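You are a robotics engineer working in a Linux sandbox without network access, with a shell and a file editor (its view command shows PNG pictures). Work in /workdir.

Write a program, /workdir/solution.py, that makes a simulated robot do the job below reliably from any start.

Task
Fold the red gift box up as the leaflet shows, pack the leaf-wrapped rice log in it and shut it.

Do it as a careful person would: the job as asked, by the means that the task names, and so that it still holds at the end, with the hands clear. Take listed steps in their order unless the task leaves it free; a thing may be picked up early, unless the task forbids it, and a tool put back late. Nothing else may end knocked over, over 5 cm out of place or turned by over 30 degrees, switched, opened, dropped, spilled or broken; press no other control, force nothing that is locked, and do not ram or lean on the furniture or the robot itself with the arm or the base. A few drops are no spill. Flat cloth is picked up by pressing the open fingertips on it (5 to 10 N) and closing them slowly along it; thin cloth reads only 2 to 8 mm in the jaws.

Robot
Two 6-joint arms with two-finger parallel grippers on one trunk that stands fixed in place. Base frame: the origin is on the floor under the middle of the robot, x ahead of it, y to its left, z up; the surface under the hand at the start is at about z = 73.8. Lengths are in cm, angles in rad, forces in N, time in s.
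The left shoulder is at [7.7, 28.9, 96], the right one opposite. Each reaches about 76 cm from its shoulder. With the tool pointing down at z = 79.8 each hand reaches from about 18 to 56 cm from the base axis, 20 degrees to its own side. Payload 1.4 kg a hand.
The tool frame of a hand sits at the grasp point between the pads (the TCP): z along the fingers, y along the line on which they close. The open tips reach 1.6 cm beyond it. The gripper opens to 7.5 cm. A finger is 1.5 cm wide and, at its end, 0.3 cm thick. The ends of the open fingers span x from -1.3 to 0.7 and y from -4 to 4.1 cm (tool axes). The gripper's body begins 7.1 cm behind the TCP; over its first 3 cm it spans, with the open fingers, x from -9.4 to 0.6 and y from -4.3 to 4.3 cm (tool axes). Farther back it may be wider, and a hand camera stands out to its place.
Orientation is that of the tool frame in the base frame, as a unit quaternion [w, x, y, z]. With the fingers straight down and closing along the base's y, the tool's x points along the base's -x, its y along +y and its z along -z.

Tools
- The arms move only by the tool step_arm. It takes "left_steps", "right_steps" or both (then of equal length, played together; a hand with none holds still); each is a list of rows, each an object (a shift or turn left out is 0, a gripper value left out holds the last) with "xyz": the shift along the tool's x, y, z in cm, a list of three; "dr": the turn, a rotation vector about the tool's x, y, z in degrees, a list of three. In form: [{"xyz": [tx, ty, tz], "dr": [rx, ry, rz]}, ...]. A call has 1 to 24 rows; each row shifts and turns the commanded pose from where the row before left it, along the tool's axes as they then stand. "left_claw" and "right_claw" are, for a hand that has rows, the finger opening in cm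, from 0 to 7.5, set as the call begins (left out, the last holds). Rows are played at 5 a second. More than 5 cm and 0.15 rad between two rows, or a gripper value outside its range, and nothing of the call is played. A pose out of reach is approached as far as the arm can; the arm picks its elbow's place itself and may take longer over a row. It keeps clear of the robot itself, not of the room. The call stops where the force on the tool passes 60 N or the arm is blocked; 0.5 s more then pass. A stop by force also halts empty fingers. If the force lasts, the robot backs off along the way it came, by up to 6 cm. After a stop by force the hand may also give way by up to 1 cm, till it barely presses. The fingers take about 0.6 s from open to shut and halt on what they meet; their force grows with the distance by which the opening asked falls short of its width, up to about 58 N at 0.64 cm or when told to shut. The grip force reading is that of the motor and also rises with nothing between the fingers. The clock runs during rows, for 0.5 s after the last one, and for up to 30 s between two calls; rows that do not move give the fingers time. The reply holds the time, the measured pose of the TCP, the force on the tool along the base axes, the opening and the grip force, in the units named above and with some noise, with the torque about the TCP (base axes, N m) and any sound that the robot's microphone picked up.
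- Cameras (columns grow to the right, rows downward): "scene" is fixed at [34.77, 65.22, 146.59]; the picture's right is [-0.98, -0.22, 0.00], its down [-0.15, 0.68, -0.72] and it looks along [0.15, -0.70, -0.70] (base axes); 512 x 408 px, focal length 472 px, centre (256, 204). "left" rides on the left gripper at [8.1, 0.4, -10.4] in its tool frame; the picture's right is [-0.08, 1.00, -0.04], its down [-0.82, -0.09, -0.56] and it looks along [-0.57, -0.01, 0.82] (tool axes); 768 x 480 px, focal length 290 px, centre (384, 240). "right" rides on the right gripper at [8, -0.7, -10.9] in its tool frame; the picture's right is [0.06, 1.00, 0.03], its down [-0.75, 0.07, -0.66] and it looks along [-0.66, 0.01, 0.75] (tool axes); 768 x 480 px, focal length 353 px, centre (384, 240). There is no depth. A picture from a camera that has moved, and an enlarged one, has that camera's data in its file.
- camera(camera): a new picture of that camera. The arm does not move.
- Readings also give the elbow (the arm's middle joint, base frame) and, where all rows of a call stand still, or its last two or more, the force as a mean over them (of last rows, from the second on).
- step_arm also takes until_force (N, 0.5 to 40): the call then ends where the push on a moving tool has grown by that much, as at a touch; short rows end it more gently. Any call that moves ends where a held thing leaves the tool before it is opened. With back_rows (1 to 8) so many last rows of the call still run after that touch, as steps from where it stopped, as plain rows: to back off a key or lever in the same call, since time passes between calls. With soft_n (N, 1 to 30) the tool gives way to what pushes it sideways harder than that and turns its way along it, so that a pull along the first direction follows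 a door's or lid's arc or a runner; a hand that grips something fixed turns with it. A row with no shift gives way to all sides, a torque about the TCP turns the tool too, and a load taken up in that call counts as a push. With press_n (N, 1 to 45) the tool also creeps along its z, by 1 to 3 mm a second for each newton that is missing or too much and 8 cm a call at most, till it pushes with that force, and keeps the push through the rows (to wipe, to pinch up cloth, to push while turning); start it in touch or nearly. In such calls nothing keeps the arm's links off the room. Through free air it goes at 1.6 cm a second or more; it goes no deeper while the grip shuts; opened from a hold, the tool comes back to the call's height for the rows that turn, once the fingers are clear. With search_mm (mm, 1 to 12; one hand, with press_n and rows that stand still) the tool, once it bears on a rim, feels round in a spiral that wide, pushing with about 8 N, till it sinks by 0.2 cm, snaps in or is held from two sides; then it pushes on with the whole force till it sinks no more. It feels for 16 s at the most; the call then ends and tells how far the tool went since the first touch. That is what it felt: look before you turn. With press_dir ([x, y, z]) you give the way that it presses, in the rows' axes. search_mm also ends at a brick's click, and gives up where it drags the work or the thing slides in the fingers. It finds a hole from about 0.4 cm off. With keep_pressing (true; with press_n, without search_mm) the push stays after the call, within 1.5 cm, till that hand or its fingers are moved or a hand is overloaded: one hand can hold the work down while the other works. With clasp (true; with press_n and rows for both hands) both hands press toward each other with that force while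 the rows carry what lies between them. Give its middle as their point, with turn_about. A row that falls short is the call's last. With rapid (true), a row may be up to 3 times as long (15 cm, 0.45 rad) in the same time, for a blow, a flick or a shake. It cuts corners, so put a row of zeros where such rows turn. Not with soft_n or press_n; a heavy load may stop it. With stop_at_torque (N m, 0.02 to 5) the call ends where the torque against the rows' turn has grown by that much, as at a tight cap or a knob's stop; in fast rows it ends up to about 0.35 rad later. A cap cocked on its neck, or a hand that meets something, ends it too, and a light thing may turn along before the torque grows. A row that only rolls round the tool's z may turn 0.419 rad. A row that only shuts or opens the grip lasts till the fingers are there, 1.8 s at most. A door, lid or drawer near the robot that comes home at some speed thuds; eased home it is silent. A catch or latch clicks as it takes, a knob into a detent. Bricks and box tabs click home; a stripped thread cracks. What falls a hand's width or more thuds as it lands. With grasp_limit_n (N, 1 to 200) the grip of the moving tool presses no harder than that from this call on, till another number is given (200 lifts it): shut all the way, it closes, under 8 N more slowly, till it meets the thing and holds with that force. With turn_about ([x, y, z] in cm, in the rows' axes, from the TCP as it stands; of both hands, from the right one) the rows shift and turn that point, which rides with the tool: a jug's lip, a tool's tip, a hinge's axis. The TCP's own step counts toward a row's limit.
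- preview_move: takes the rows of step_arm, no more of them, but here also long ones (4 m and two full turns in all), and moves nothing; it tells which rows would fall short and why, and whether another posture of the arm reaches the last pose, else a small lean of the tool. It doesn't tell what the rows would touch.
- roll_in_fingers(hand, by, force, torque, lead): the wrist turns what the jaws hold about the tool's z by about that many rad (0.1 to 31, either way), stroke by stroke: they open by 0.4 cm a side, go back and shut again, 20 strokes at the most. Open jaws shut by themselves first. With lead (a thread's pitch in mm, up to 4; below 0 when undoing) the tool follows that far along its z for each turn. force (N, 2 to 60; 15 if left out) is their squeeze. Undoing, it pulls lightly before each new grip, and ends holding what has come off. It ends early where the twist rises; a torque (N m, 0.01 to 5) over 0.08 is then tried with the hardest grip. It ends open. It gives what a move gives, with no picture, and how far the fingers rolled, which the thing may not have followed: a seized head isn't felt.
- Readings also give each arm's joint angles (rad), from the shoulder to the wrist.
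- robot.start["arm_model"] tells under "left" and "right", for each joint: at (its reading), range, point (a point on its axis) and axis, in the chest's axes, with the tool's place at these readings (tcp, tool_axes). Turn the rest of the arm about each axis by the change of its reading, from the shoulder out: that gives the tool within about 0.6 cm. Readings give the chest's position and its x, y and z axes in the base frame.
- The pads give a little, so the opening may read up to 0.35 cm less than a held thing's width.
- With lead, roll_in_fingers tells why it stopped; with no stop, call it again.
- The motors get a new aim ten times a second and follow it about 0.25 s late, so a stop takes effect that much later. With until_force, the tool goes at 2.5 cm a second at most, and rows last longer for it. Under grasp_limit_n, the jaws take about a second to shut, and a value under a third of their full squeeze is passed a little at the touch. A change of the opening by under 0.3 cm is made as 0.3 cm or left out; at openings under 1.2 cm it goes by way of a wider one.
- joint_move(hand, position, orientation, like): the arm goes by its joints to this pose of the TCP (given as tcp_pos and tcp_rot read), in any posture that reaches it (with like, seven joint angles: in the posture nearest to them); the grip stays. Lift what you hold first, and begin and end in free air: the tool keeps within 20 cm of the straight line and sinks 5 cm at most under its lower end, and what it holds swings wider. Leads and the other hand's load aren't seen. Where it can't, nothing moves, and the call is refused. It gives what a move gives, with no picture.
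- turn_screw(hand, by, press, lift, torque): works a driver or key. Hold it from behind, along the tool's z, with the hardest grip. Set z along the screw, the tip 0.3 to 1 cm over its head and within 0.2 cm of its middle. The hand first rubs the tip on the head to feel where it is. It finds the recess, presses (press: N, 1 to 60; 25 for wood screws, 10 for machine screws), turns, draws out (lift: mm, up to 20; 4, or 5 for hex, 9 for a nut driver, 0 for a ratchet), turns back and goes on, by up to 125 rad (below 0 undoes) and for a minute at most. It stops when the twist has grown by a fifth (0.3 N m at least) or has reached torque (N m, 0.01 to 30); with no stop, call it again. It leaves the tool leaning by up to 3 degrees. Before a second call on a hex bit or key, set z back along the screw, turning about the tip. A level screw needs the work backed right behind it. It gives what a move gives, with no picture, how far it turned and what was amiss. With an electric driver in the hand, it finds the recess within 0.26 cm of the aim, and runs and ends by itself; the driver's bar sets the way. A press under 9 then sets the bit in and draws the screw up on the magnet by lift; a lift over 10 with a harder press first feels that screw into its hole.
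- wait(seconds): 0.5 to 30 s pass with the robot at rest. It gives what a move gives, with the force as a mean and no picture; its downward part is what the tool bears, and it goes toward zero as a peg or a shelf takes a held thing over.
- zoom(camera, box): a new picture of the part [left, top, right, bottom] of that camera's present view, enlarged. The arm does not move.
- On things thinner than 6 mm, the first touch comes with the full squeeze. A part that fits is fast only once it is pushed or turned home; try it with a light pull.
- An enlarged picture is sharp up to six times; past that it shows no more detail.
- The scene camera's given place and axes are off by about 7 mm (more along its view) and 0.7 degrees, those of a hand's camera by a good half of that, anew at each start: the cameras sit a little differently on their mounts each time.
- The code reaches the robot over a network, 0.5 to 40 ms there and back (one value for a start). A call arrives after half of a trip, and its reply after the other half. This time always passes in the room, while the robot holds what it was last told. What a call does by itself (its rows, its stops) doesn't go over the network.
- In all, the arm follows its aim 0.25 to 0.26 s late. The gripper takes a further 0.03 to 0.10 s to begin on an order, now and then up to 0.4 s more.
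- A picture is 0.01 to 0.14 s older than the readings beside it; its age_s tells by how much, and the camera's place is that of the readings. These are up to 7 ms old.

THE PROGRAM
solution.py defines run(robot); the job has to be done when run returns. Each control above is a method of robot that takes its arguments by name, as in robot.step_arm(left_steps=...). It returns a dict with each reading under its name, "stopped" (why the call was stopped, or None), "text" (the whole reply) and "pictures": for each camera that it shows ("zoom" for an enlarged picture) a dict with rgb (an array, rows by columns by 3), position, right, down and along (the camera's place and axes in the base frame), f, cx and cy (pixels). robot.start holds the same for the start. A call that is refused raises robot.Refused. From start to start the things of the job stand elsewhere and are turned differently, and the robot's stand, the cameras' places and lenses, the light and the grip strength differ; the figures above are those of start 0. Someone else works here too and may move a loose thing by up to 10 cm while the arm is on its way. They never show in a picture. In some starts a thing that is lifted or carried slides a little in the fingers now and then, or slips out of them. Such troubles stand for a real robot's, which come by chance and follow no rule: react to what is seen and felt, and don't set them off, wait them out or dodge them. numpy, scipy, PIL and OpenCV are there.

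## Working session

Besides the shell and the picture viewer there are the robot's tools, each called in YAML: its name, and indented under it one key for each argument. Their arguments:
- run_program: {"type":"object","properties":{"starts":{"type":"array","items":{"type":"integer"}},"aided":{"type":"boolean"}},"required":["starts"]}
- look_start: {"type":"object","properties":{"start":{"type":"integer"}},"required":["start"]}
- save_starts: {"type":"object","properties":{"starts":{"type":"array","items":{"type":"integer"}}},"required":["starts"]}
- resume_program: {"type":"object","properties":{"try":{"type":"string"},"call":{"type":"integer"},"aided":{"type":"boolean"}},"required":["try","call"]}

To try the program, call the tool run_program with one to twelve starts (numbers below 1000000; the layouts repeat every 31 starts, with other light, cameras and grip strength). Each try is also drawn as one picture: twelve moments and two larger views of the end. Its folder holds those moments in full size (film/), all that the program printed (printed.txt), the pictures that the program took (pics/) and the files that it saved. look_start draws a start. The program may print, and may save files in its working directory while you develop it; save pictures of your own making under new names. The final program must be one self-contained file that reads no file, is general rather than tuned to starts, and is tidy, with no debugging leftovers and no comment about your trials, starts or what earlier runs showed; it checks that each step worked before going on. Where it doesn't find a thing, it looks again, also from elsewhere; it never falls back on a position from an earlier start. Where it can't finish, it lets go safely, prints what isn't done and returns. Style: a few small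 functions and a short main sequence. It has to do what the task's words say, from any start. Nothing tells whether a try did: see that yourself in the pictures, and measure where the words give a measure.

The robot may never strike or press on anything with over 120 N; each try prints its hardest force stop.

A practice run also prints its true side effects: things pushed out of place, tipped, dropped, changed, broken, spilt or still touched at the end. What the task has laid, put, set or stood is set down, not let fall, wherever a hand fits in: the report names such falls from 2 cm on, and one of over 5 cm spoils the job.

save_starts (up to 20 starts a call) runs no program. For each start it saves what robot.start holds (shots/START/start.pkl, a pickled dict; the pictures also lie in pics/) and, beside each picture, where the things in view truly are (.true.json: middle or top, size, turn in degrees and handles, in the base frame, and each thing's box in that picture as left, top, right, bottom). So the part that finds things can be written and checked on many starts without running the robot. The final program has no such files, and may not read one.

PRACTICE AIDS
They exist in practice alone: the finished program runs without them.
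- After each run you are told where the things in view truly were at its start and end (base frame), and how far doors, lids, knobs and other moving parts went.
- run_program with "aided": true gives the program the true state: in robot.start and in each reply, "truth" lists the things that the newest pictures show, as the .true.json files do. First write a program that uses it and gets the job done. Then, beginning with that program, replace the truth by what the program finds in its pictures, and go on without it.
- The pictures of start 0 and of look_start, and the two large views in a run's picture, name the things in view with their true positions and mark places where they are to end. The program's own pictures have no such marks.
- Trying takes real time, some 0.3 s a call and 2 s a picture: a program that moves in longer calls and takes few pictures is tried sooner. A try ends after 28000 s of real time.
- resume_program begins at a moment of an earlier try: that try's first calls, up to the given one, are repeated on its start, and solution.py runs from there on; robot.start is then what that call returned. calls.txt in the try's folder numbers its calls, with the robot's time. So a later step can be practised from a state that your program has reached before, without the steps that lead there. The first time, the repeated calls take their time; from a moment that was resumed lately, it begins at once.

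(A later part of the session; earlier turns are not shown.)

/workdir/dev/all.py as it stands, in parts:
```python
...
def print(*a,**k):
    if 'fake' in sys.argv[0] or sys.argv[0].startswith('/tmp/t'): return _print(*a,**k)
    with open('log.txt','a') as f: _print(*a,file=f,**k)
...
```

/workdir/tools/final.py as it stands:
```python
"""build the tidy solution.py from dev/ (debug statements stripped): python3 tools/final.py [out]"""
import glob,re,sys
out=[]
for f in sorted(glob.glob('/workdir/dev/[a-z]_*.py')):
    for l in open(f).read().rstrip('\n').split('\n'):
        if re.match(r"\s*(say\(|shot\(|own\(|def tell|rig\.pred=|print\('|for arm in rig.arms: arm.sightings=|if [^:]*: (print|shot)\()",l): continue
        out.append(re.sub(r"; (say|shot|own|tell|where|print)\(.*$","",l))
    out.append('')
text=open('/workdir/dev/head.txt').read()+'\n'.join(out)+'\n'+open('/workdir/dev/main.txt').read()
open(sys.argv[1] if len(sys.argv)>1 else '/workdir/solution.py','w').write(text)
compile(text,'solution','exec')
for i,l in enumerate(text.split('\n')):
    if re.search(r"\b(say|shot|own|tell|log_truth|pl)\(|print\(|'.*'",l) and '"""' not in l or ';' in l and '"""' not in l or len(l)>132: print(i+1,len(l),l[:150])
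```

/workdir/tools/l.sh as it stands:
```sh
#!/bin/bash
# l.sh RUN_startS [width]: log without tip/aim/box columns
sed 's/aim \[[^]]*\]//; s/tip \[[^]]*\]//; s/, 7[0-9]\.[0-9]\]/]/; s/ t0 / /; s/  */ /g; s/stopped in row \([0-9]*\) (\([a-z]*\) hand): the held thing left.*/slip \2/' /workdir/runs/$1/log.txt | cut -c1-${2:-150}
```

```bash
cd /workdir && cat dev/b_flat.py dev/c_box.py
```

```text
# ---------------------------------------------------------- the flat blank

# Half of the blank's outline (cm): u runs from the front wall to the lid, v to the left.
OUTLINE = [(-9.7, 0), (-10.0, 0.75), (-10.78, 1.1), (-10.78, 8.85), (-10.66, 8.85), (-10.5, 11.05), (-9.05, 13.52),
           (-5.7, 13.52), (-5.2, 13.52), (-5.2, 14.78), (-4.9, 14.78), (-4.6, 20.8), (4.6, 20.8), (4.9, 14.78),
           (5.2, 14.78), (5.2, 13.52), (5.7, 13.52), (9.05, 13.52), (10.5, 11.05), (10.6, 9.9), (11.0, 9.6),
           (11.5, 9.9), (12.1, 10.7), (12.9, 11.5), (13.95, 12.3), (15.25, 13.13), (18.6, 13.13), (20.35, 8.27),
           (20.76, 8.27), (20.76, 7.85), (23.75, 7.85), (24.6, 7.68), (25.3, 7.2), (25.8, 6.5), (25.98, 5.65),
           (25.98, 0)]
CARD = 0.2


def redness(colours):
    return (colours[..., 0] - colours[..., 1]) / (colours[..., 0] + colours[..., 1] + 20)


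def laid(place, points):
    """Points of the blank's frame on the table; place is x, y and the lid's heading (rad)."""
    return np.asarray(points, float) @ rot(UP * place[2]).T + [place[0], place[1], 0]


def outline_samples():
    """Points along the blank's outline, with the outward direction at each."""
    points, normals = [], []
    for a, b in zip(np.array(OUTLINE), np.array(OUTLINE[1:])):
        count, (du, dv) = int(np.linalg.norm(b - a) / 0.6), unit(b - a)
        for i, side in itertools.product(range(count), (1, -1)):
            u, v = a + (b - a) * (i + 0.5) / count
            points.append((u, side * v, 0))
            normals.append((-dv, side * du, 0))
    return np.array(points), np.array(normals)


def table_map(view, height=0.0, cell=0.5):
    """The picture spread over the table, with the place of each cell."""
    x, y = np.meshgrid(np.arange(-5, 100, cell), np.arange(-55, 70, cell), indexing="ij")
    cells = np.stack([x, y, np.full_like(x, height)], -1)
    return view.colours(view.project(cells)), cells


def card_evidence(view):
    """For each cell of the table's map: 1 where it looks like card, -1 like table, 0 like neither."""
    colours, cells = table_map(view)
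    red = np.nan_to_num(redness(colours))
    coloured = np.nan_to_num(np.ptp(colours, axis=-1) / (colours.max(-1) + 10)) > 0.17
    near = coloured & (abs(cells[..., 0] - 50) < 20) & (abs(cells[..., 1] - 5) < 45)
    if near.sum() < 200:
        return 0 * red
    table, card = np.percentile(red[near], [25, 93])
    return np.clip((red - 0.4 * table - 0.6 * card) * 5 / (card - table + 1e-3), -1, 1) * coloured


def search_blank(*views):
    """Place of the flat blank that best matches the pictures, and how well (0 to 1)."""
    evidence = np.clip(sum(map(card_evidence, views)), -1, 1).astype(np.float32)
    cells = table_map(views[0])[1]
    corners = np.array([(u, v, 0) for u, v in OUTLINE] + [(u, -v, 0) for u, v in OUTLINE[::-1]])
    best = np.zeros(3), 0.0
    for turn in np.radians(np.arange(0, 360, 3)):
        shape = np.zeros((121, 121), np.uint8)
        cv2.fillPoly(shape, [np.round(laid((0, 0, turn), corners)[:, 1::-1] * 2 + 60).astype(np.int32)], 1)
        pattern = 2.0 * shape - cv2.dilate(shape, np.ones((9, 9), np.uint8))
        _, score, _, (j, i) = cv2.minMaxLoc(cv2.matchTemplate(evidence, pattern.astype(np.float32), cv2.TM_CCORR))
        if score / abs(pattern).sum() > best[1]:
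            best = vec(*cells[i + 60, j + 60, :2], turn), score / abs(pattern).sum()
    return best


def trace_outline(view, place, pose_of, spread, ranges):
    """Fit the unknowns of `pose_of` (a camera pose) to the blank's edges in a picture.
    Returns them and the edges that agree: points, their pixels and the normals there."""
    points, outward = outline_samples()
    points, outward = laid(place, points), outward @ rot(UP * place[2]).T
    points[:, 2] = np.where(((view.p - points) * outward).sum(1) > 0, 0.02, CARD - 0.02)
    x = np.zeros(len(spread))
    for span in ranges:
        pose = pose_of(x)
        pixels = view.project(points, pose)
        normals = unit(view.project(points + 0.1 * np.cross(UP, outward), pose) - pixels)[:, ::-1] * [-1, 1]
        steps = np.arange(-span - 3, span + 3.1, 0.5)
        colours = view.colours(pixels[:, None] + normals[:, None] * steps[:, None])
        red = redness(colours)
        drop = np.nan_to_num(red[:, 4:-8] - red[:, 8:-4]) * (red[:, :-12] > 0.22)
        drop *= colours[:, 12:, 0] > 0.45 * colours[:, :-12, 0]
        seen = drop.max(1) > 0.05
        found = (pixels + normals * steps[6:-6][drop.argmax(1), None])[seen]

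        def misses(x):
            return np.r_[((view.project(points[seen], pose_of(x)) - found) * normals[seen]).sum(1), x / spread]

        x = least_squares(misses, x, loss="cauchy", f_scale=max(0.7, span / 6), x_scale=spread, max_nfev=20).x
    good = abs(misses(x)[:len(found)]) < 1.2
    return x, (points[seen][good], found[good], normals[seen][good])


def refine_blank(view, place, ranges=(8, 5, 3)):
    """The blank's place by its edges, and the number of edge points that agree."""
    centre = vec(place[0], place[1], 0)

    def pose_of(x):
        back = rot(-UP * x[2])
        return centre + back @ (view.p - centre - [x[0], x[1], 0]), back @ view.R

    x, edges = trace_outline(view, place, pose_of, vec(3, 3, 0.1), ranges)
    return place + x, len(edges[0])


def sight(view, place, ranges):
    """A camera's true pose by the flat blank at a known place, and the edges that gave it."""
    def pose_of(x):
        return view.p + x[:3], rot(x[3:]) @ view.R

    x, edges = trace_outline(view, place, pose_of, vec(1.5, 1.5, 1.5, 0.08, 0.08, 0.08), ranges)
    return pose_of(x), edges


# ------------------------------------------------------------- calibration

ERROR_SPREAD = np.r_[[0.04] * 6, [2.0] * 3, [0.7] * 3, [0.006] * 3]


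def find_fingertips(arm, view):
    """Corners of the two fingertips in the tool's frame, with their pixels, where they show against the card."""
    found = []
    for side in (-1, 1):
        corner = vec(0.6, side * (arm.opening / 2 + 0.12), 0)
        u, v = np.round(view.project(corner, arm.eye_in_tool(arm.errors))).astype(int) - 40
        patch = view.rgb[v:v + 80, u:u + 80].astype(np.float32)
        vivid = cv2.resize(patch[..., 0] - patch[..., 1], None, fx=4, fy=4, interpolation=cv2.INTER_CUBIC)
        if redness(patch[:4]).min() < 0.2:
            continue
        _, labels, stats, _ = cv2.connectedComponentsWithStats((vivid < 0.52 * np.median(vivid[:16])).astype(np.uint8))
        if len(stats) > 1:
            rows, columns = np.nonzero(labels == 1 + stats[1:, cv2.CC_STAT_AREA].argmax())
            top = columns[rows <= rows.min() + 6]
            if rows.min() > 16 and rows.max() == 319 and np.ptp(top) < 48:
                found.append((corner, vec(u + top.mean() / 4 - 0.375, v + rows.min() / 4 - 0.25)))
    return found


def solve_errors(arm):
    """Joint offsets, the arm's stand and the camera's seat, from all its sightings of the blank."""
    def misses(errors):
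        parts = [errors / ERROR_SPREAD]
        for view, sag, (points, pixels, normals), tips in arm.sightings:
            parts.append(((view.project(points, arm.eye(view.q, errors, sag)) - pixels) * normals).sum(1) / 3)
            parts += [(view.project(corner, arm.eye_in_tool(errors)) - pixel) * 1.5 for corner, pixel in tips]
        return np.concatenate(parts)

    fit = least_squares(misses, arm.errors, loss="soft_l1", x_scale=ERROR_SPREAD, max_nfev=25)
    arm.errors = fit.x
    for view, *_ in arm.sightings:
        view.p, view.R = arm.eye(view.q)
    return 3 * np.median(abs(fit.fun))


def viewpoints(rig, arm, place, count):
    """Postures, as different as can be, from which the hand's camera sees the blank."""
    middle, found = laid(place, (4, 0, 0)), []
    for short in (0, 7, 14, 21):
        target = middle + short * unit((arm.points[0] - middle) * [1, 1, 0])
        for camera, lean, toward in itertools.product(range(0, 360, 30), (12, 35), range(0, 360, 60)):
            R = attitude(camera, lean, toward)
            along = R @ [-0.52, 0, 0.85]
            p = target - 30 * along - R @ arm.eye_in_tool(arm.errors)[0]
            if along[2] < -0.65 and p[2] > 9.5 and p[0] < 54:
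                q = arm.reach(p, R, arm.zero, 0.12, 0)
                if q is not None and 0.8 < q[2] < 2.5 and clearance(rig, arm, [q]) > 4:
                    found.append(q)
        if len(found) > 2 * count:
            break
    chosen = sorted(found, key=lambda q: np.linalg.norm(q - arm.q))[:1]
    while len(chosen) < min(count, len(found)):
        chosen.append(max(found, key=lambda q: min(np.linalg.norm((q - c) * [1, 1, 1, 1, 1.5, 0.5]) for c in chosen)))
    return sorted(chosen, key=lambda q: q[5])


def park(rig, *arms):
    rig.play({arm: arm.swing(arm.aim, vec(0, -0.3, 2.05, 1.38, 1.57, 0)) for arm in arms})


def spot_blank(rig):
    """The flat blank's place by the scene camera, with the enlarged picture that gave it."""
    for _ in range(3):
        place, score = search_blank(rig.overview())
        if score > 0.35:
            view = rig.overview(laid(place, outline_samples()[0]))
            return refine_blank(view, place, (14, 8, 5, 3))[0], view
    raise Trouble("the flat box is not in sight")


def calibrate(rig):
    """Use the flat blank as a target to learn where the cameras and fingertips truly are. Returns its place."""
    park(rig, *rig.arms)
    place, view = spot_blank(rig)
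    rig.scene.p, rig.scene.R = sight(view, place, (6, 4, 3))[0]
    for arm in rig.arms:
        for _ in range(3):
            arm.sightings, miss = [], np.inf
            for q in viewpoints(rig, arm, place, 7):
                rig.play({arm: arm.swing(arm.aim, q) + [q] * 3}, {arm: 7.5})
                view = rig.look(arm)
                edges = sight(view, place, (50, 35, 25, 16, 10, 6, 4, 3))[1]
                if len(edges[0]) > 60:
                    arm.sightings.append((view, arm.sag(view.q), edges, find_fingertips(arm, view)))
                    miss = solve_errors(arm)
            park(rig, arm)
            before, place = place, spot_blank(rig)[0]
            if len(arm.sightings) > 3 and miss < 1.2 and np.linalg.norm(laid(place, (20, 0, 0)) - laid(before, (20, 0, 0))) < 0.4:
                break
            arm.errors = np.zeros(15)
        else:
            raise Trouble(f"the {arm.name} hand could not be calibrated")
    shift = (rig.left.errors[6:9] + rig.right.errors[6:9]) * [0.5, 0.5, 0]
    for arm in rig.arms:
        arm.errors[6:9] -= shift
    for view in [rig.scene] + [sighting[0] for arm in rig.arms for sighting in arm.sightings]:
        view.p = view.p - shift
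    return place - shift

# ------------------------------------------------------- the box as it folds

def mirrored(half):
    return half + [(u, -v) for u, v in half[::-1]]


def lay_out_panels():
    """Each panel's parent, a point of its crease, the way it extends from there, and its corners."""
    panels = {
        "base": (None, (0, 0), (1, 0), mirrored([(-5.09, 9.075), (5.09, 9.075)])),
        "front": ("base", (-5.09, 0), (-1, 0), mirrored(OUTLINE[1:4] + [(-5.09, 8.85)])),
        "back": ("base", (5.09, 0), (1, 0), mirrored([(5.09, 8.85), (10.8, 8.85)])),
        "lid": ("back", (10.8, 0), (1, 0), mirrored([(10.8, 8.27), (20.76, 8.27)])),
        "tuck": ("lid", (20.76, 0), (1, 0), mirrored(OUTLINE[29:35]))}
    ear = [(5.33, 8.85), (5.33, 13.3), (5.7, 13.52), (9.05, 13.52), (10.5, 11.05), (10.66, 8.85)]
    for side, sign in (("left", 1), ("right", -1)):
        for name, parent, crease, corners in (
                ("front ear", "front", 8.85, [(-u, v) for u, v in ear[::-1]]),
                ("back ear", "back", 8.85, ear),
                ("outer", "base", 9.075, [(-5.2, 9.075), (-5.2, 14.78), (5.2, 14.78), (5.2, 9.075)]),
                ("top", side + " outer", 14.78, [(-4.9, 14.78), (-4.9, 15.27), (4.9, 15.27), (4.9, 14.78)]),
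                ("inner", side + " top", 15.27, [(-4.88, 15.27), (-4.6, 20.8), (4.6, 20.8), (4.88, 15.27)]),
                ("wing", "lid", 8.27, [(11.03, 8.27), (11.14, 9.05)] + OUTLINE[21:28])):
            panels[f"{side} {name}"] = parent, (0, sign * crease), (0, sign), [(u, sign * v) for u, v in corners[::sign]]
    return {name: (parent, vec(*point, 0), vec(*way, 0), np.c_[corners, np.zeros(len(corners))])
            for name, (parent, point, way, corners) in panels.items()}


PANELS = lay_out_panels()
NAMES = list(PANELS)
RANGES = {name: (-50 if name == "lid" else -15, 100 if name in NAMES[:4] or "outer" in name else 118) for name in NAMES}


def lay_out_edges():
    """Points along all cuts and creases: place, outward direction, panel, and the crease it lies on (or -1)."""
    rows = []
    for index, (name, (_, _, _, corners)) in enumerate(PANELS.items()):
        for a, b in zip(corners, np.roll(corners, -1, 0)):
            creases = [i for i, (other, (parent, point, way, _)) in enumerate(PANELS.items())
                       if parent and name in (other, parent) and abs((a - point) @ way) + abs((b - point) @ way) < 0.02]
            count = int(np.linalg.norm(b - a) / 0.6)
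            if index not in creases:
                rows += [(a + (b - a) * (i + 0.5) / count, np.cross(UP, unit(b - a)), index, max(creases, default=-1))
                         for i in range(count)]
    return [np.array(column) for column in zip(*rows)]


def long_sides(corners):
    """Six lines that bound a panel, as columns that give a negative product with (u, v, 1) inside it."""
    outward = np.cross(UP, np.roll(corners, -1, 0) - corners)
    lines = outward - (outward * corners).sum(1)[:, None] * UP
    return lines[np.resize(np.argsort(-np.linalg.norm(outward, axis=1))[:(np.linalg.norm(outward, axis=1) > 1.3).sum()], 6)].T


EDGE_POINTS, EDGE_OUTWARD, EDGE_PANEL, EDGE_CREASE = lay_out_edges()
PANEL_SIDES = np.array([long_sides(corners) for _, _, _, corners in PANELS.values()])


class Box:
    """Where the box stands (x, y, heading of its lid side in rad) and how far each crease is bent (degrees)."""

    def __init__(self, place, angles=None):
        self.place, self.angles = np.array(place, float), dict(angles or dict.fromkeys(PANELS, 0.0))
        self.place[2] = (self.place[2] + np.pi) % (2 * np.pi) - np.pi

    @property
    def heading(self):
        return np.degrees(self.place[2])

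    def at(self, u, v, z=0.0):
        return laid(self.place, (u, v, z))

    def hand(self, camera, lean=0.0, toward=0.0, slant=0.0):
        return attitude(camera + self.heading, lean, toward + self.heading, slant)

    def slope(self, name):
        """A flap's bend, with that of the narrow strip it hangs from."""
        return self.angles[name] + (self.angles[PANELS[name][0]] if name.endswith("inner") else 0)

    def changed(self, shift=0.0, bends=()):
        box = Box(self.place + shift, self.angles)
        for name, bend in bends:
            box.angles[name] += bend
        return box

    def frames(self):
        """Axes and origin that carry each panel from the flat blank to where it is now."""
        axes, origins = [rot(UP * self.place[2])], [self.at(0, 0, CARD / 2)]
        for name in NAMES[1:]:
            parent, point, way, _ = PANELS[name]
            R, origin = axes[NAMES.index(parent)], origins[NAMES.index(parent)]
            axes.append(R @ rot(vec(way[1], -way[0], 0) * np.radians(self.angles[name])))
            origins.append(origin + (R - axes[-1]) @ point)
        return np.array(axes), np.array(origins)

    def edges(self):
        axes, origins = self.frames
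        return np.einsum("nij,nj->ni", axes[EDGE_PANEL], EDGE_POINTS) + origins[EDGE_PANEL]

    def hidden(self, points, eye):
        """Which of the points lie behind a panel."""
        axes, origins = self.frames
        a, b = (points - origins[:, None]) @ axes, (eye - origins[:, None]) @ axes
        hit = a + (b - a) * (a[..., 2:] / (a[..., 2:] - b[..., 2:] + 1e-9))
        return ((a[..., 2] * np.sign(b[..., 2]) < -0.05) & ((hit + UP) @ PANEL_SIDES < 0).all(2)).any(0)

    def outline(self, view):
        """The edges that a camera sees: their indices, pixels, and outward normals in the picture."""
        axes, points = self.frames[0][EDGE_PANEL], self.edges()
        outward, face = np.einsum("nij,nj->ni", axes, EDGE_OUTWARD), axes[:, :, 2]
        pixels = view.project(points)
        along, out, thick = (view.project(points + step) - pixels
                             for step in (0.6 * np.cross(face, outward), 0.1 * outward, 0.4 * CARD * face))
        normals = unit(along)[:, ::-1] * [-1, 1]
        normals *= np.sign((normals * out).sum(1))[:, None]
        pixels += normals * (abs((normals * thick).sum(1)) * (EDGE_CREASE < 0))[:, None]
        bent = np.array([abs(self.angles[name]) > 25 for name in NAMES] + [True])[EDGE_CREASE]
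        inside = ((pixels > 4) & (pixels < np.array(view.rgb.shape[1::-1]) - 4)).all(1)
        seen = np.flatnonzero(bent & inside & (np.linalg.norm(along, axis=1) > 1.5))
        seen = seen[~self.hidden(points[seen], view.p)]
        return seen, pixels[seen], normals[seen]

    def silhouette(self, view):
        mask = np.zeros(view.rgb.shape[:2], np.uint8)
        for (_, _, _, corners), R, origin in zip(PANELS.values(), *self.frames):
            cv2.fillConvexPoly(mask, np.int32(16 * view.project(corners @ R.T + origin)), 1, shift=4)
        return mask


def contrast(view, pixels, normals, span):
    """How strongly red card ends at each offset across the given edges."""
    steps = np.arange(-span - 2.5, span + 2.6, 0.5)
    colours = view.colours(pixels[:, None] + normals[:, None] * steps[:, None])
    tone = np.log(colours + 25)
    change = np.linalg.norm(tone[:, 3:-7] - tone[:, 7:-3], axis=2) + 1.5 * (redness(colours[:, 3:-7]) - redness(colours[:, 7:-3]))
    return steps[5:-5], np.nan_to_num(change) * (redness(colours[:, :-10]) > 0.24) * (redness(colours[:, 10:]) > 0.04)


def card_map(view, box):
    """For each pixel near the box, its area (cm2): positive where it looks like card, negative elsewhere."""
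    red, scale = redness(view.smooth), view.f / np.linalg.norm(view.p - box.at(0, 0))
    coloured = np.ptp(view.smooth, axis=-1) / (view.smooth.max(-1) + 10) > 0.17
    near = coloured & (cv2.distanceTransform(1 - box.silhouette(view), cv2.DIST_L2, 3) < 9 * scale)
    table, card = np.percentile(np.r_[red[near], 0.1, 0.4], [25, 90])
    evidence = np.clip((red - 0.5 * table - 0.5 * card) * 5 / (card - table + 1e-3), -1, 1)
    return np.float32(np.where(coloured, evidence, -0.2) / scale ** 2)


def match(box, views):
    """How well the pictures bear out the box's edges and its silhouette."""
    total = 0.0
    for view in views:
        _, pixels, normals = box.outline(view)
        clear = redness(view.colours(pixels[:, None])[:, 0]) > 0.04
        total += (np.clip(contrast(view, pixels, normals, 1.5)[1].max(1) / 0.15, 0, 1) - 0.1 - 0.35 * clear).sum()
        total += np.vdot(view.card, box.silhouette(view).astype(np.float32))
    return total


def find_box(box, views, names):
    """The box as the pictures show it, sought round an expected one whose named creases may be at any angle."""
    def best(boxes):
        return max(boxes, key=lambda other: match(other, views))

    def bend(box, chain, span, step):
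        turns = sorted(np.arange(-span, span + 1, step), key=abs)
        boxes = (box.changed(0, zip(chain, np.diff(np.r_[0, slopes, 0]))) for slopes in itertools.product(turns, repeat=max(len(chain) - 1, 1)))
        return best([box] + [other for other in boxes if all(RANGES[name][0] < other.angles[name] < RANGES[name][1] for name in chain)])

    def slide(box, step, count):
        for way in np.diag([step, step, 0.06 * step]):
            box = best(box.changed(way * i) for i in range(-count, count + 1))
        return box

    for view in views:
        view.card = card_map(view, box)
    for step, count, ranges in ((2, 6, ()), (0.7, 4, (10, 6, 3)), (0.25, 2, (4, 2.5))):
        box = slide(box, step, count)
        if step > 0.5 and ("back" in names or box.angles["back"] > 20):
            box = bend(box, ("back", "lid", "tuck"), 96 if step > 1 else 40, 12 if step > 1 else 8)
        for name in NAMES[1:]:
            if name in names or name in NAMES[:5]:
                box = bend(box, [name], 120 if name in names or name == "tuck" else 24, 8 if step > 1 else 4)
        box = fit_box(box, views, [name for name in NAMES[1:] if "top" not in name], ranges)
    return box


def fit_box(box, views, names, ranges):
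    """The box moved, and the named creases bent, onto the edges in the pictures."""
    spread = np.r_[2, 2, 0.1, [10] * len(names), ([0.04] * 3 + [0.002] * 3) * len(views)]
    x, poses = np.zeros(len(spread)), [(view.p, view.R) for view in views]

    def state(x):
        slips = x[3 + len(names):].reshape(-1, 6)
        return box.changed(x[:3], zip(names, x[3:])), [(p + s[:3], rot(s[3:]) @ R) for (p, R), s in zip(poses, slips)]

    for span in ranges:
        found, now = [], state(x)[0]
        for view in views:
            seen, pixels, normals = now.outline(view)
            steps, change = contrast(view, pixels, normals, span)
            keep = change.max(1) > 0.07
            offsets = steps[(np.sqrt(np.maximum(change, 0)) * (1 - 0.3 * abs(steps) / span)).argmax(1)]
            found.append((seen[keep], (view.project(now.edges()[seen]) + normals * offsets[:, None])[keep], normals[keep]))

        def misses(x):
            moved, eyes = state(x)
            points = moved.edges()
            gaps = np.concatenate([((view.project(points[seen], eye) - pixels) * normals).sum(1)
                                   for view, eye, (seen, pixels, normals) in zip(views, eyes, found)])
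            return np.r_[np.sign(gaps) * np.sqrt(np.log1p((gaps / max(0.8, span / 5)) ** 2)), x / spread]

        x = least_squares(misses, x, x_scale=spread, max_nfev=8).x
        for view, eye in zip(views, state(x)[1]):
            view.p, view.R = eye
    return state(x)[0]
```

```bash
cd /workdir && for d in runs/10[678]_start*; do echo -n "$(basename $d): "; grep -o "gripped [0-9./]*\|carried [0-9./]*" $d/log.txt | tr '\n' ' '; grep -il "broken" $d/*.txt | tr '\n' ' '; echo; done; sed -n 590,602p runs/108_start28/calls.txt | cut -c1-200
```

```text
106_start12: 
106_start21: 
106_start28: 
106_start29: 
107_start12: gripped 4.42/4.7 carried 4.40/4.2 carried 4.40/4.6 carried 4.40/4.7 
107_start16: gripped 4.45/8.2 carried 4.45/7.7 carried 4.45/7.5 carried 4.45/8.2 
107_start20: gripped 4.27/3.3 carried 4.27/2.9 carried 4.27/3.4 carried 4.30/3.6 
107_start22: gripped 4.39/7.5 carried 4.39/7.9 carried 4.39/7.5 carried 4.39/8.0 
107_start23: gripped 4.48/4.4 carried 4.41/5.0 carried 4.41/5.0 carried 4.41/4.7 
107_start24: gripped 4.18/4.3 carried 4.18/5.0 carried 4.18/4.7 carried 4.18/4.8 
107_start25: gripped 4.24/6.3 carried 4.24/5.4 carried 4.24/5.3 carried 4.26/6.0 
107_start27: gripped 4.45/4.3 carried 4.45/4.4 carried 4.45/4.2 carried 4.45/3.9 
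107_start29: 
107_start7: 
108_start20: gripped 4.20/5.9 carried 4.20/6.1 carried 4.20/5.9 carried 4.20/6.0 
108_start26: gripped 4.28/8.1 carried 4.28/9.0 carried 4.28/8.9 carried 4.28/8.8 
108_start28: gripped 4.43/3.4 carried 3.92/2.8 carried 3.96/6.1 carried 3.96/6.1 
108_start29: gripped 3.93/4.3 carried 3.93/5.0 carried 3.93/5.0 carried 3.94/5.0 
108_start30: gripped 4.46/3.8 carried 4.46/3.2 carried 4.46/3.1 carried 4.46/4.3 
108_start39: gripped 4.21/4.2 carried 0.00/22.1 gripped 4.10/9.8 carried 4.10/9.7 carried 4.10/9.3 carried 4.10/10.1 
108_start7: gripped 4.41/6.2 carried 4.41/6.5 carried 4.38/6.3 carried 4.44/8.5 
108_start9: gripped 4.48/4.6 carried 4.48/4.9 carried 0.00/38.6 gripped 4.22/7.1 carried 4.22/6.8 carried 4.22/7.4 carried 4.22/7.5 
590 1040.6 s step_arm
591 1043.2 s step_arm
592 1043.2 s camera
593 1043.2 s zoom
594 1048.6 s step_arm
595 1052.2 s step_arm
596 1052.2 s camera
597 1052.2 s zoom
598 1054.8 s step_arm
599 1054.8 s camera
600 1054.9 s zoom
601 1056.2 s step_arm
602 1058.0 s step_arm
```

```bash
cd /workdir && tools/l.sh 108_start39 170 | tail -75
```

```text
#642 lean 0 is 0 gap 0.54 g30 z1.6 F [-0. -0. 13.] box [41.2, 3.1] 6 
#644 lean 4 is 5 gap 0.68 g32 z1.4 F [ 0. 1. 18.] box [41.2, 3.2] 6 tL=60 iL=120
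#646 lean 8 is 9 gap 0.95 g33 z1.1 F [-1. 1. 22.] box [41.2, 3.2] 5 tL=70 iL=111
#648 lean 12 is 12 gap 1.24 g31 z0.8 F [ 2. -1. 23.] box [41.2, 3.2] 6 tL=80 iL=100
 !! 649 heard: click
#650 lean 16 is 15 gap 1.49 g34 z0.7 F [ 2. 2. 26.] box [41.2, 3.2] 6 tL=88 iL=93
#652 eased 2.05 F [ 0. -2. 0.] box [40.0, 3.9] 4 
#660 survey [40.7 1.6] 4 {} box [40.8, 1.7] 4 tL=86
#663 rim [-0.29 -0.34 -0.25] F [ 0. 3. 24.] box [40.8, 1.7] 4 tL=92 iL=88
#669 survey [40.7 1.5] 4 {iL:179>186} box [40.8, 1.6] 4 eBL=89
SAVED roll_left call 669
#680 survey [41.4 10.7] -0 {} box [41.3, 11.0] 0 F=90
#687 survey [41. 10.9] 0 {} box [41.2, 11.0] 0 lid=-25 eBL=90 iL=89
#691 up F [-1. -2. 1.] box [41.1, 11.0] 0 oR=85 tR=8 iR=36
#697 survey [41. 10.9] -0 {} box [41.1, 11.0] 0 oR=43 iR=23?
#700 19.0 -0.1 F [-1. -1. 2.] box [41.1, 11.0] 0 
#702 13.7 0.1 F [-2. -2. 3.] box [41.1, 11.0] 0 oR=54 tR=2
#704 11.4 0.1 F [ 4. 1. -6.] box [41.1, 11.0] 0 oR=72
#706 8.7 -0.1 F [-1. -2. 0.] box [41.1, 11.0] 0 eFR=90 oR=90 tR=6 iR=29
#708 7.5 0.5 F [-2. -2. 1.] box [41.2, 11.3] 1 eFR=91 tR=18 iR=48
#710 5.3 0.5 F [-1. -3. -2.] box [41.2, 11.3] 1 tR=22 iR=55
#712 4.2 0.5 F [-6. -8. 2.] box [41.3, 11.3] 1 iR=74
#714 4.6 0.5 F [-3. -5. 1.] box [41.2, 11.3] 1 tR=21 iR=93
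#716 5.5 0.2 F [-3. -5. 2.] box [41.3, 11.4] 1 eFR=92 eBR=91 oR=88 tR=20 iR=120
#718 6.4 0.3 F [-1. -1. 1.] box [41.3, 11.4] 1 eFR=91 oR=90 tR=19 iR=133
#720 7.5 -0.1 F [ 1. 3. -0.] box [41.2, 11.4] 0 eFR=90 eBR=90 tR=28 iR=135
#722 shut 0.54 F [ 2. 2. -1.] box [41.1, 11.2] 0 tR=55 iR=124
 !! 723 left hand oor: row 1 (row 1: the arm can't take that pose from this posture; short by 0.0 cm and 0.07 rad)
#730 lean 0 is -1 gap 0.54 g31 z1.7 F [-0. 1. 14.] box [40.8, 10.9] 0 tL=90
#732 lean 4 is -5 gap 0.65 g31 z1.5 F [-1. -2. 17.] box [40.9, 10.9] 1 tR=59 iR=120
#734 lean 8 is -9 gap 0.92 g31 z1.3 F [-1. -1. 24.] box [40.9, 10.9] 1 tR=68 iR=113
#736 lean 12 is -13 gap 1.19 g34 z0.8 F [ 1. -1. 25.] box [40.9, 10.9] 1 tR=77 iR=103
#738 lean 16 is -16 gap 1.46 g32 z0.8 F [ 1. -2. 27.] box [40.9, 10.9] 1 tR=87 iR=94
 !! 739 heard: click
#740 lean 20 is -20 gap 1.81 g32 z0.7 F [ 0. -3. 29.] box [40.9, 10.9] 1 tR=88 iR=93
#742 eased 2.19 F [4. 3. 2.] box [40.6, 10.7] 2 eBL=89
#750 survey [41.1 12.8] 1 {oR?:90>94 iR?:179>167} box [41.0, 13.0] 1 tR=86
#754 rim [-0.35 0.58 -0.17] F [ 0. -3. 25.] box [41.0, 13.1] 1 tR=93 iR=87
#760 survey [41.1 12.7] 1 {iR?:179>186} box [41.0, 12.9] 1 tR=92
SAVED roll_right call 760
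#771 survey [41.7 3. ] 0 {} box [41.8, 3.2] 0 
 log [-0.69 -0.39 0.02]
gripped 4.21/4.2
 !! 783 slip right
#788 carried 0.00/22.1 log [59.6, -18.4] F [-3. -0. -2.] box [41.8, 3.2, 74.0] 0 t0 
#795 survey [41.7 3. ] -0 {} box [41.8, 3.2] 0 
 log [-0.61 -0.39 -0.01]
gripped 4.10/9.8
#809 carried 4.10/9.7 log [58.7, -18.6] t2 F [ 3. 1. -3.] box [41.8, 3.2, 74.0] 0 
#813 carried 4.10/9.3 log [42.1, 2.4, 85.3] t2 F [-3. -2. -2.] box [41.8, 3.2] 0 
#816 carried 4.10/10.1 log [42.5, 2.7] F [-1. -0. 3.] box [42.6, 3.8, 74.0] 0 t0 
#823 survey [42.6 3.6] 0 {} box [42.6, 3.8] 0 
SAVED pack call 824
#831 tuck F [ 4. -2. 3.] box [42.8, 3.7] 1 B=91 lid=-2 tuck=105
#842 survey [42.9 3.6] 1 {} box [42.7, 3.8] 1 lid=-13 tuck=59
#856 wing 1.03 F [-1. 1. 1.] box [41.9, 3.6] 1 lid=-5 tuck=66 eBL=90 wL=169
#867 survey [42. 3.3] 1 {} box [41.9, 3.6] 1 lid=-11 tuck=59 wL=99
#881 wing 1.05 F [-3. -1. 0.] box [41.8, 3.8] 1 lid=-3 tuck=63 wR=162
#892 survey [41.7 3.6] 1 {} box [41.8, 3.8] 1 lid=-11 tuck=59 wR=94
SAVED fold_flaps call 892
#897 survey [41.4 3.5] 1 {} box [41.7, 3.9] 1 
#900 [-0.2 0.07 -0.21] 3.2 F [ 4. -3. 1.] box [41.6, 3.9] 1 lid=-9 tuck=60
#902 [0.07 0.03 0.01] 3.2 F [ 3. -1. 1.] box [41.6, 3.9] 1 lid=6 tuck=71
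#904 [-0.09 -0.03 -0.25] 3.3 F [-0. 0. 2.] box [41.6, 3.9] 1 lid=17 tuck=79
#906 [ 0.36 -0.06 -0.03] 3.5 F [ 4. -3. 2.] box [41.8, 3.8] 1 lid=32 tuck=90
#908 [ 0.32 0.09 -0.13] 3.6 F [-2. 1. 3.] box [41.8, 3.8] 1 lid=38 tuck=105
#910 [0.37 0.12 0.34] 3.4 F [ 1. -0. 1.] box [41.9, 3.8] 2 lid=63 tuck=114
#912 [-0.14 0.28 -0.34] 3.4 F [-4. 2. 9.] box [42.1, 3.7] 1 B=90 lid=70
#914 [-0.61 0.29 -0.11] 3.8 F [-4. 2. 1.] box [42.2, 3.7] 1 B=91 lid=73 tuck=102
#916 [-0.8 -0.05 -0.16] 4.4 F [-3. -0. -1.] box [41.9, 3.8] 0 lid=75 tuck=101
#918 [-0.26 -0.19 0.06] 4.9 F [-7. 3. 1.] box [41.3, 3.8] -2 F=89 lid=84 tuck=95
#920 [-0.29 -0.11 -0.15] 4.9 F [-5. 3. 2.] box [41.3, 3.8] -2 lid=91 tuck=88
#923 pressed F [-1. 1. 4.] box [41.3, 3.8] -2 
#932 survey [41.2 3.6] -3 {tuck:88>96 iR:179>187} box [41.3, 3.8] -2 
SAVED shut call 932
```

```bash
cd /workdir && for d in runs/10[78]_start*; do echo "$(basename $d): $(grep 'carried' $d/log.txt | python3 -c "
import sys,re
for l in sys.stdin:
    m=re.search(r'carried (\S+) log \[(.*?)\].*tip \[(.*?)\] aim \[(.*?)\] F \[(.*?)\] box \[(.*?)\]',l)
    if not m: print('?',end=' | '); continue
    f=lambda s:[float(x) for x in re.findall(r'-?[\d.]+',s)]
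    lg,tip,aim,F,box=map(f,m.groups()[1:])
    print(m[1],'at %.0f,%.0f aim %.1f tip %.1f rel %.1f Fz %.0f'%(lg[0],lg[1],aim[2],tip[2],tip[2]-(lg[2]-box[2]+0.1),F[2]),end=' | ')
")"; done
```

```text
107_start12: 4.40/4.2 at 62,-19 aim 6.7 tip 4.8 rel -1.0 Fz -3 | 4.40/4.6 at 41,2 aim 11.5 tip 10.6 rel -0.8 Fz -3 | 4.40/4.7 at 42,3 aim 0.7 tip 1.5 rel -0.9 Fz 2 | 
107_start16: 4.45/7.7 at 61,-18 aim 6.7 tip 4.9 rel -0.9 Fz -3 | 4.45/7.5 at 42,2 aim 11.5 tip 10.7 rel -0.6 Fz -2 | 4.45/8.2 at 42,2 aim 0.8 tip 1.7 rel -0.7 Fz 4 | 
107_start20: 4.27/2.9 at 63,-19 aim 6.9 tip 5.0 rel -0.5 Fz -4 | 4.27/3.4 at 42,3 aim 11.7 tip 10.8 rel -0.1 Fz -2 | 4.30/3.6 at 43,4 aim 0.9 tip 1.9 rel -0.3 Fz 3 | 
107_start22: 4.39/7.9 at 63,-20 aim 6.9 tip 4.1 rel -0.8 Fz -5 | 4.39/7.5 at 42,2 aim 11.7 tip 10.3 rel -0.6 Fz -4 | 4.39/8.0 at 42,2 aim 0.9 tip 1.6 rel -0.8 Fz 4 | 
107_start23: 4.41/5.0 at 62,-19 aim 6.8 tip 4.8 rel 0.8 Fz -3 | 4.41/5.0 at 43,3 aim 11.4 tip 10.7 rel 0.8 Fz -2 | 4.41/4.7 at 43,4 aim 0.6 tip 2.5 rel 0.1 Fz 5 | 
107_start24: 4.18/5.0 at 61,-21 aim 6.8 tip 4.8 rel -1.0 Fz -3 | 4.18/4.7 at 41,2 aim 11.5 tip 10.7 rel -0.7 Fz -3 | 4.18/4.8 at 41,2 aim 0.8 tip 1.5 rel -0.9 Fz 4 | 
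107_start25: 4.24/5.4 at 63,-18 aim 6.9 tip 5.2 rel -0.8 Fz -2 | 4.24/5.3 at 42,3 aim 11.7 tip 11.0 rel -0.5 Fz -4 | 4.26/6.0 at 42,3 aim 0.9 tip 1.7 rel -0.7 Fz 4 | 
107_start27: 4.45/4.4 at 67,-20 aim 6.9 tip 4.8 rel -1.1 Fz -4 | 4.45/4.2 at 44,3 aim 11.6 tip 10.8 rel -0.8 Fz -3 | 4.45/3.9 at 45,4 aim 0.9 tip 1.5 rel -0.9 Fz 3 | 
107_start29: 
107_start7: 
108_start20: 4.20/6.1 at 63,-20 aim 6.9 tip 4.8 rel -0.7 Fz -4 | 4.20/5.9 at 42,3 aim 11.7 tip 10.8 rel -0.4 Fz -2 | 4.20/6.0 at 43,4 aim 0.9 tip 1.9 rel -0.5 Fz 4 | 
108_start26: 4.28/9.0 at 62,-19 aim 6.8 tip 5.0 rel -1.0 Fz -3 | 4.28/8.9 at 43,2 aim 11.5 tip 10.8 rel -0.9 Fz -2 | 4.28/8.8 at 43,2 aim 0.7 tip 1.4 rel -1.0 Fz 2 | 
108_start28: 3.92/2.8 at 63,-17 aim 6.9 tip 4.6 rel 0.4 Fz -2 | 3.96/6.1 at 42,2 aim 11.7 tip 10.5 rel 0.7 Fz -3 | 3.96/6.1 at 43,4 aim 0.9 tip 2.8 rel 0.4 Fz 5 | 
108_start29: 3.93/5.0 at 64,-19 aim 6.8 tip 4.6 rel -1.0 Fz -4 | 3.93/5.0 at 42,3 aim 11.5 tip 10.5 rel -0.7 Fz -2 | 3.94/5.0 at 42,3 aim 0.8 tip 1.6 rel -0.9 Fz 4 | 
108_start30: 4.46/3.2 at 59,-18 aim 6.8 tip 5.0 rel -0.9 Fz -3 | 4.46/3.1 at 41,2 aim 11.5 tip 10.5 rel -0.4 Fz -3 | 4.46/4.3 at 41,2 aim 0.7 tip 1.7 rel -0.7 Fz 3 | 
108_start39: 0.00/22.1 at 60,-18 aim 6.8 tip 6.0 rel 3.8 Fz -2 | 4.10/9.7 at 59,-19 aim 6.8 tip 4.8 rel -1.0 Fz -3 | 4.10/9.3 at 42,2 aim 11.5 tip 10.6 rel -0.8 Fz -2 | 4.10/10.1 at 42,3 aim 0.7 tip 1.6 rel -0.8 Fz 3 | 
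108_start7: 4.41/6.5 at 64,-19 aim 7.0 tip 3.8 rel -0.4 Fz -5 | 4.38/6.3 at 43,2 aim 11.6 tip 10.4 rel 1.3 Fz -2 | 4.44/8.5 at 45,4 aim 0.9 tip 4.3 rel -0.5 Fz 6 | 
108_start9: 4.48/4.9 at 58,-20 aim 6.5 tip 4.8 rel -0.4 Fz -4 | 0.00/38.6 at 40,-20 aim 11.4 tip 11.7 rel 9.4 Fz 1 | 4.22/6.8 at 40,-21 aim 6.0 tip 5.1 rel -1.7 Fz -3 | 4.22/7.4 at 41,3 aim 11.3 tip 10.6 rel -0.8 Fz -3 | 4.22/7.5 at 41,3 aim 0.5 tip 1.5 rel -1.0 Fz 3 | 
```

```bash
cd /workdir && cat > solution.py <<'E'
def run(robot):
    r = robot.wait(seconds=0.5)
    print(r["right_grip_width"], r["right_grip_force"])
E
cat mk.sh; cat /tmp/full.py; sed -n 1,119p dev/dbg.py | cut -c1-200 | grep -n "^def \|^class " 
```

```text
#!/bin/bash
# usage: mk.sh < experiment main
cd /workdir; cat dev/[a-z]_*.py dev/dbg.py > dev/all.py; cat dev/all.py - > solution.py; python3 -m py_compile solution.py
@guarded
def run(robot): stages(robot)
5:class Spy:
27:def say(rig,tag,arm=None):
34:def save(rig,tag,**kw):
38:def restore(robot,path):
43:def peek(rig,p,r=8):
45:def draw(box,views,name=None,size=420):
57:def pl(box): return '%s %.1f '%(box.place[:2],box.heading)+' '.join('%s=%.0f'%(AB[k],a) for k,a in box.angles.items() if abs(a)>3)
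58:def guarded(f):
64:def shot(rig,box,tag,arm=None,c=(5,0),r=16):
67:def true_box(rig):
72:def find_box(box,V,names):
85:def where(e):
87:def own(rig,arm,tag,cam=None):
89:def stages(robot,first=None,last=None):
99:def print(*a,**k):
102:def closeup(rig,arm,point,half=30):
104:def midway(robot,state,n,first,last=None,holder=None):
117:def log_truth(rig):
```

resume_program:
  try: "108_start28"
  call: 597

```text
start 28: the program ran to its end; ended at 1053 s after 1 calls; force stops 0; side effects: rice log broken; rice log is still touched; picture: runs/109_start28/film.png
truly, at the start (base frame, cm): red gift box middle [48.3, 23.0, 73.4], turned -18.0 degrees; leaf-wrapped rice log middle [39.6, -4.3, 75.4], turned 89.0 degrees; red gift box inside top [48.4, 23.4, 73.5], turned -18.0 degrees; filter chamber middle [40.1, -32.5, 75.9], turned -71.0 degrees; glass with sweet milk middle [42.0, -47.8, 77.4], turned -147.0 degrees; red gift box left inner wall middle [31.1, 28.6, 73.4], turned to -0.0 degrees (shut 90.0, open 0.0); red gift box left wall top middle [34.0, 27.7, 73.4], turned to -0.0 degrees (shut 90.0, open 0.0); red gift box left outer wall middle [36.9, 26.7, 73.4], turned to -0.0 degrees (shut 90.0, open 0.0); red gift box left front ear middle [35.4, 19.0, 73.4], turned to -0.0 degrees (shut 90.0, open 0.0); red gift box left back ear middle [40.2, 33.8, 73.4], turned to -0.0 degrees (shut 90.0, open 0.0); red gift box front wall middle [45.8, 15.5, 73.4], turned to -0.0 degrees (shut 90.0, open 0.0); red gift box left lid wing middle [43.4, 41.3, 73.4], turned to -0.0 degrees (shut 90.0, open 0.0); red gift box back wall middle [50.8, 30.6, 73.4], turned to -0.0 degrees (shut 90.0, open 0.0); filter plate middle [59.9, -43.2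, 74.3], turned -72.0 degrees; red gift box lid middle [53.2, 38.0, 73.4], turned to -0.0 degrees (shut 90.0, open 0.0); coffee serving tray middle [47.5, -65.6, 74.4], turned -90.0 degrees
truly, at the end (base frame, cm): red gift box middle [41.5, 2.8, 73.3], turned -90.0 degrees; leaf-wrapped rice log middle [41.6, 2.4, 83.0], turned 180.0 degrees; red gift box inside top [41.9, 2.8, 73.4], turned -90.0 degrees; red gift box lid middle [48.7, 2.8, 83.6], turned to -23.1 degrees (shut 90.0, open 0.0); red gift box right wall top middle [41.5, -6.1, 79.0], turned to 95.0 degrees (shut 90.0, open 0.0); red gift box back wall middle [46.6, 2.8, 76.2], turned to 89.5 degrees (shut 90.0, open 0.0); red gift box front wall middle [36.4, 2.8, 76.2], turned to 90.1 degrees (shut 90.0, open 0.0); red gift box tuck flap middle [51.2, 2.8, 90.7], turned to 11.3 degrees (shut 90.0, open 0.0); red gift box left wall top middle [41.5, 11.7, 79.0], turned to 94.4 degrees (shut 90.0, open 0.0); red gift box right inner wall middle [41.5, -5.8, 76.2], turned to 84.3 degrees (shut 90.0, open 0.0); red gift box right lid wing middle [48.7, -7.5, 83.7], turned to 0.2 degrees (shut 90.0, open 0.0); red gift box right outer wall middle [41.5, -6.3, 76.2], turned to 89.6 degrees (shut 90.0, open 0.0); red gift box right back ear middle [44.4, -6.1, 76.1], turned to 89.4 degrees (shut 90.0, open 0.0); red gift box right front ear middle [38.7, -6.1, 76.0], turned to 89.5 degrees (shut 90.0, open 0.0); red gift box left inner wall middle [41.5, 11.4, 76.2], turned to 84.9 degrees (shut 90.0, open 0.0); red gift box left outer wall middle [41.5, 11.9, 76.2], turned to 89.5 degrees (shut 90.0, open 0.0)
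truly, parts that move: red gift box left inner wall turns from 90 (shut) to 0 (open) degrees: -0 at the start, -0 to 107 on the way, 84.9 at the end; red gift box left wall top turns from 90 (shut) to 0 (open) degrees: -0 at the start, -3.2 to 102.7 on the way, 94.4 at the end; red gift box left outer wall turns from 90 (shut) to 0 (open) degrees: -0 at the start, -0.7 to 90.7 on the way, 89.5 at the end; red gift box left front ear turns from 90 (shut) to 0 (open) degrees: -0 at the start, -21.8 to 172 on the way, 89.5 at the end; red gift box left back ear turns from 90 (shut) to 0 (open) degrees: -0 at the start, -12 to 171 on the way, 89.5 at the end; red gift box front wall turns from 90 (shut) to 0 (open) degrees: -0 at the start, -0 to 147.1 on the way, 90.1 at the end; red gift box left lid wing turns from 90 (shut) to 0 (open) degrees: -0 at the start, -0 to 0.7 on the way, 0.5 at the end; red gift box back wall turns from 90 (shut) to 0 (open) degrees: -0 at the start, -0.1 to 146.4 on the way, 89.5 at the end
3.96 5.9
```

```bash
cd /workdir; cat tools/ed.py; python3 tools/final.py /tmp/final.py
```

```text
def sub(f,a,b,n=1):
    f='/workdir/dev/'+f; s=open(f).read(); assert a in s,(f,a); open(f,'w').write(s.replace(a,b) if n==0 else s.replace(a,b,n))
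def fn(f,name,new):
    """replace a whole top-level function or method"""
    import re
    f='/workdir/dev/'+f; s=open(f).read(); m=re.search(r'^( *)def %s\(.*\n(?:(?:\1 .*)?\n)*'%name,s+'\n',re.M); assert m,name
    old=m.group(0).rstrip('\n'); open(f,'w').write(s.replace(old,new.strip('\n')))
5 77 table top. A place is (x, y, heading in rad); bends and leans are in degrees.
258 73             print(f"The {arm.name} arm's aim stays uncertain: {refusal}")
690 144         boxes = (box.changed(0, zip(chain, np.diff(np.r_[0, slopes, 0]))) for slopes in itertools.product(turns, repeat=max(len(chain) - 1, 1)))
691 136         return best([box] + [other for other in boxes if all(RANGES[name][0] < other.angles[name] < RANGES[name][1] for name in chain)])
1008 135         safe = (abs(out) + 14 * away ** 1.5 < 56.5) & (finger.real > 28) & (abs(finger.real - np.polyval(rig.edge, finger.imag)) > 3.5)
1044 139     rig.move(arm, [(way[0], turns[0])] + [arm.pressing(p, R, 4 * d - 5 * UP) for p, R, d in zip(way, turns, along * (way != way[0]))], 1.2)
1268 134     way = [(edge + 1.2, 0.1), (edge - 1.8, 0), (edge - 2, 2.5), (18, 5), (16.3, 7.2), (14.4, 8.5), (12.4, 9.3), (10, 9.4), (7.8, 9.3)]
1277 137                  (5.3, 7.0, 39, 5.6), (4.2, 5.8, 14, 5.2), (4.6, 4.2, 4, 4.7), (5.5, 2.5, 2, 3.8), (6.4, 1.6, 0, 2.9), (7.5, 2, 0, 1.8)]:
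1376 142     for step in [(12, -1.5, 5.2), (11.6, 1.5, 5.2), (10.4, 3, 5.2), (8.3, 3.6, 5.2), (5.9, 3.1, 4.4), (5.9, 1.8, 2.3), (5.9, gap - 0.1, gap)]:
1418 134     steps = [straddle(*step) for step in (*np.linspace(first, (np.clip(first[0] + 6, 32, 50), bend - 10), 5), (54, bend), (68, bend))]
1466 140     rig.edge, rig.centre, rig.log_spot = find_room([rig.overview()] + [s[0] for arm in rig.arms for s in arm.sightings], box, spot_log(rig))
1665 59             print(f"Trouble in {step.__name__}: {trouble}")
1677 101             print("Not done:", ", ".join(left.__name__.replace("_", " ") for left in STEPS[number:]))
1679 48     print("The box is folded, packed and shut.")
```

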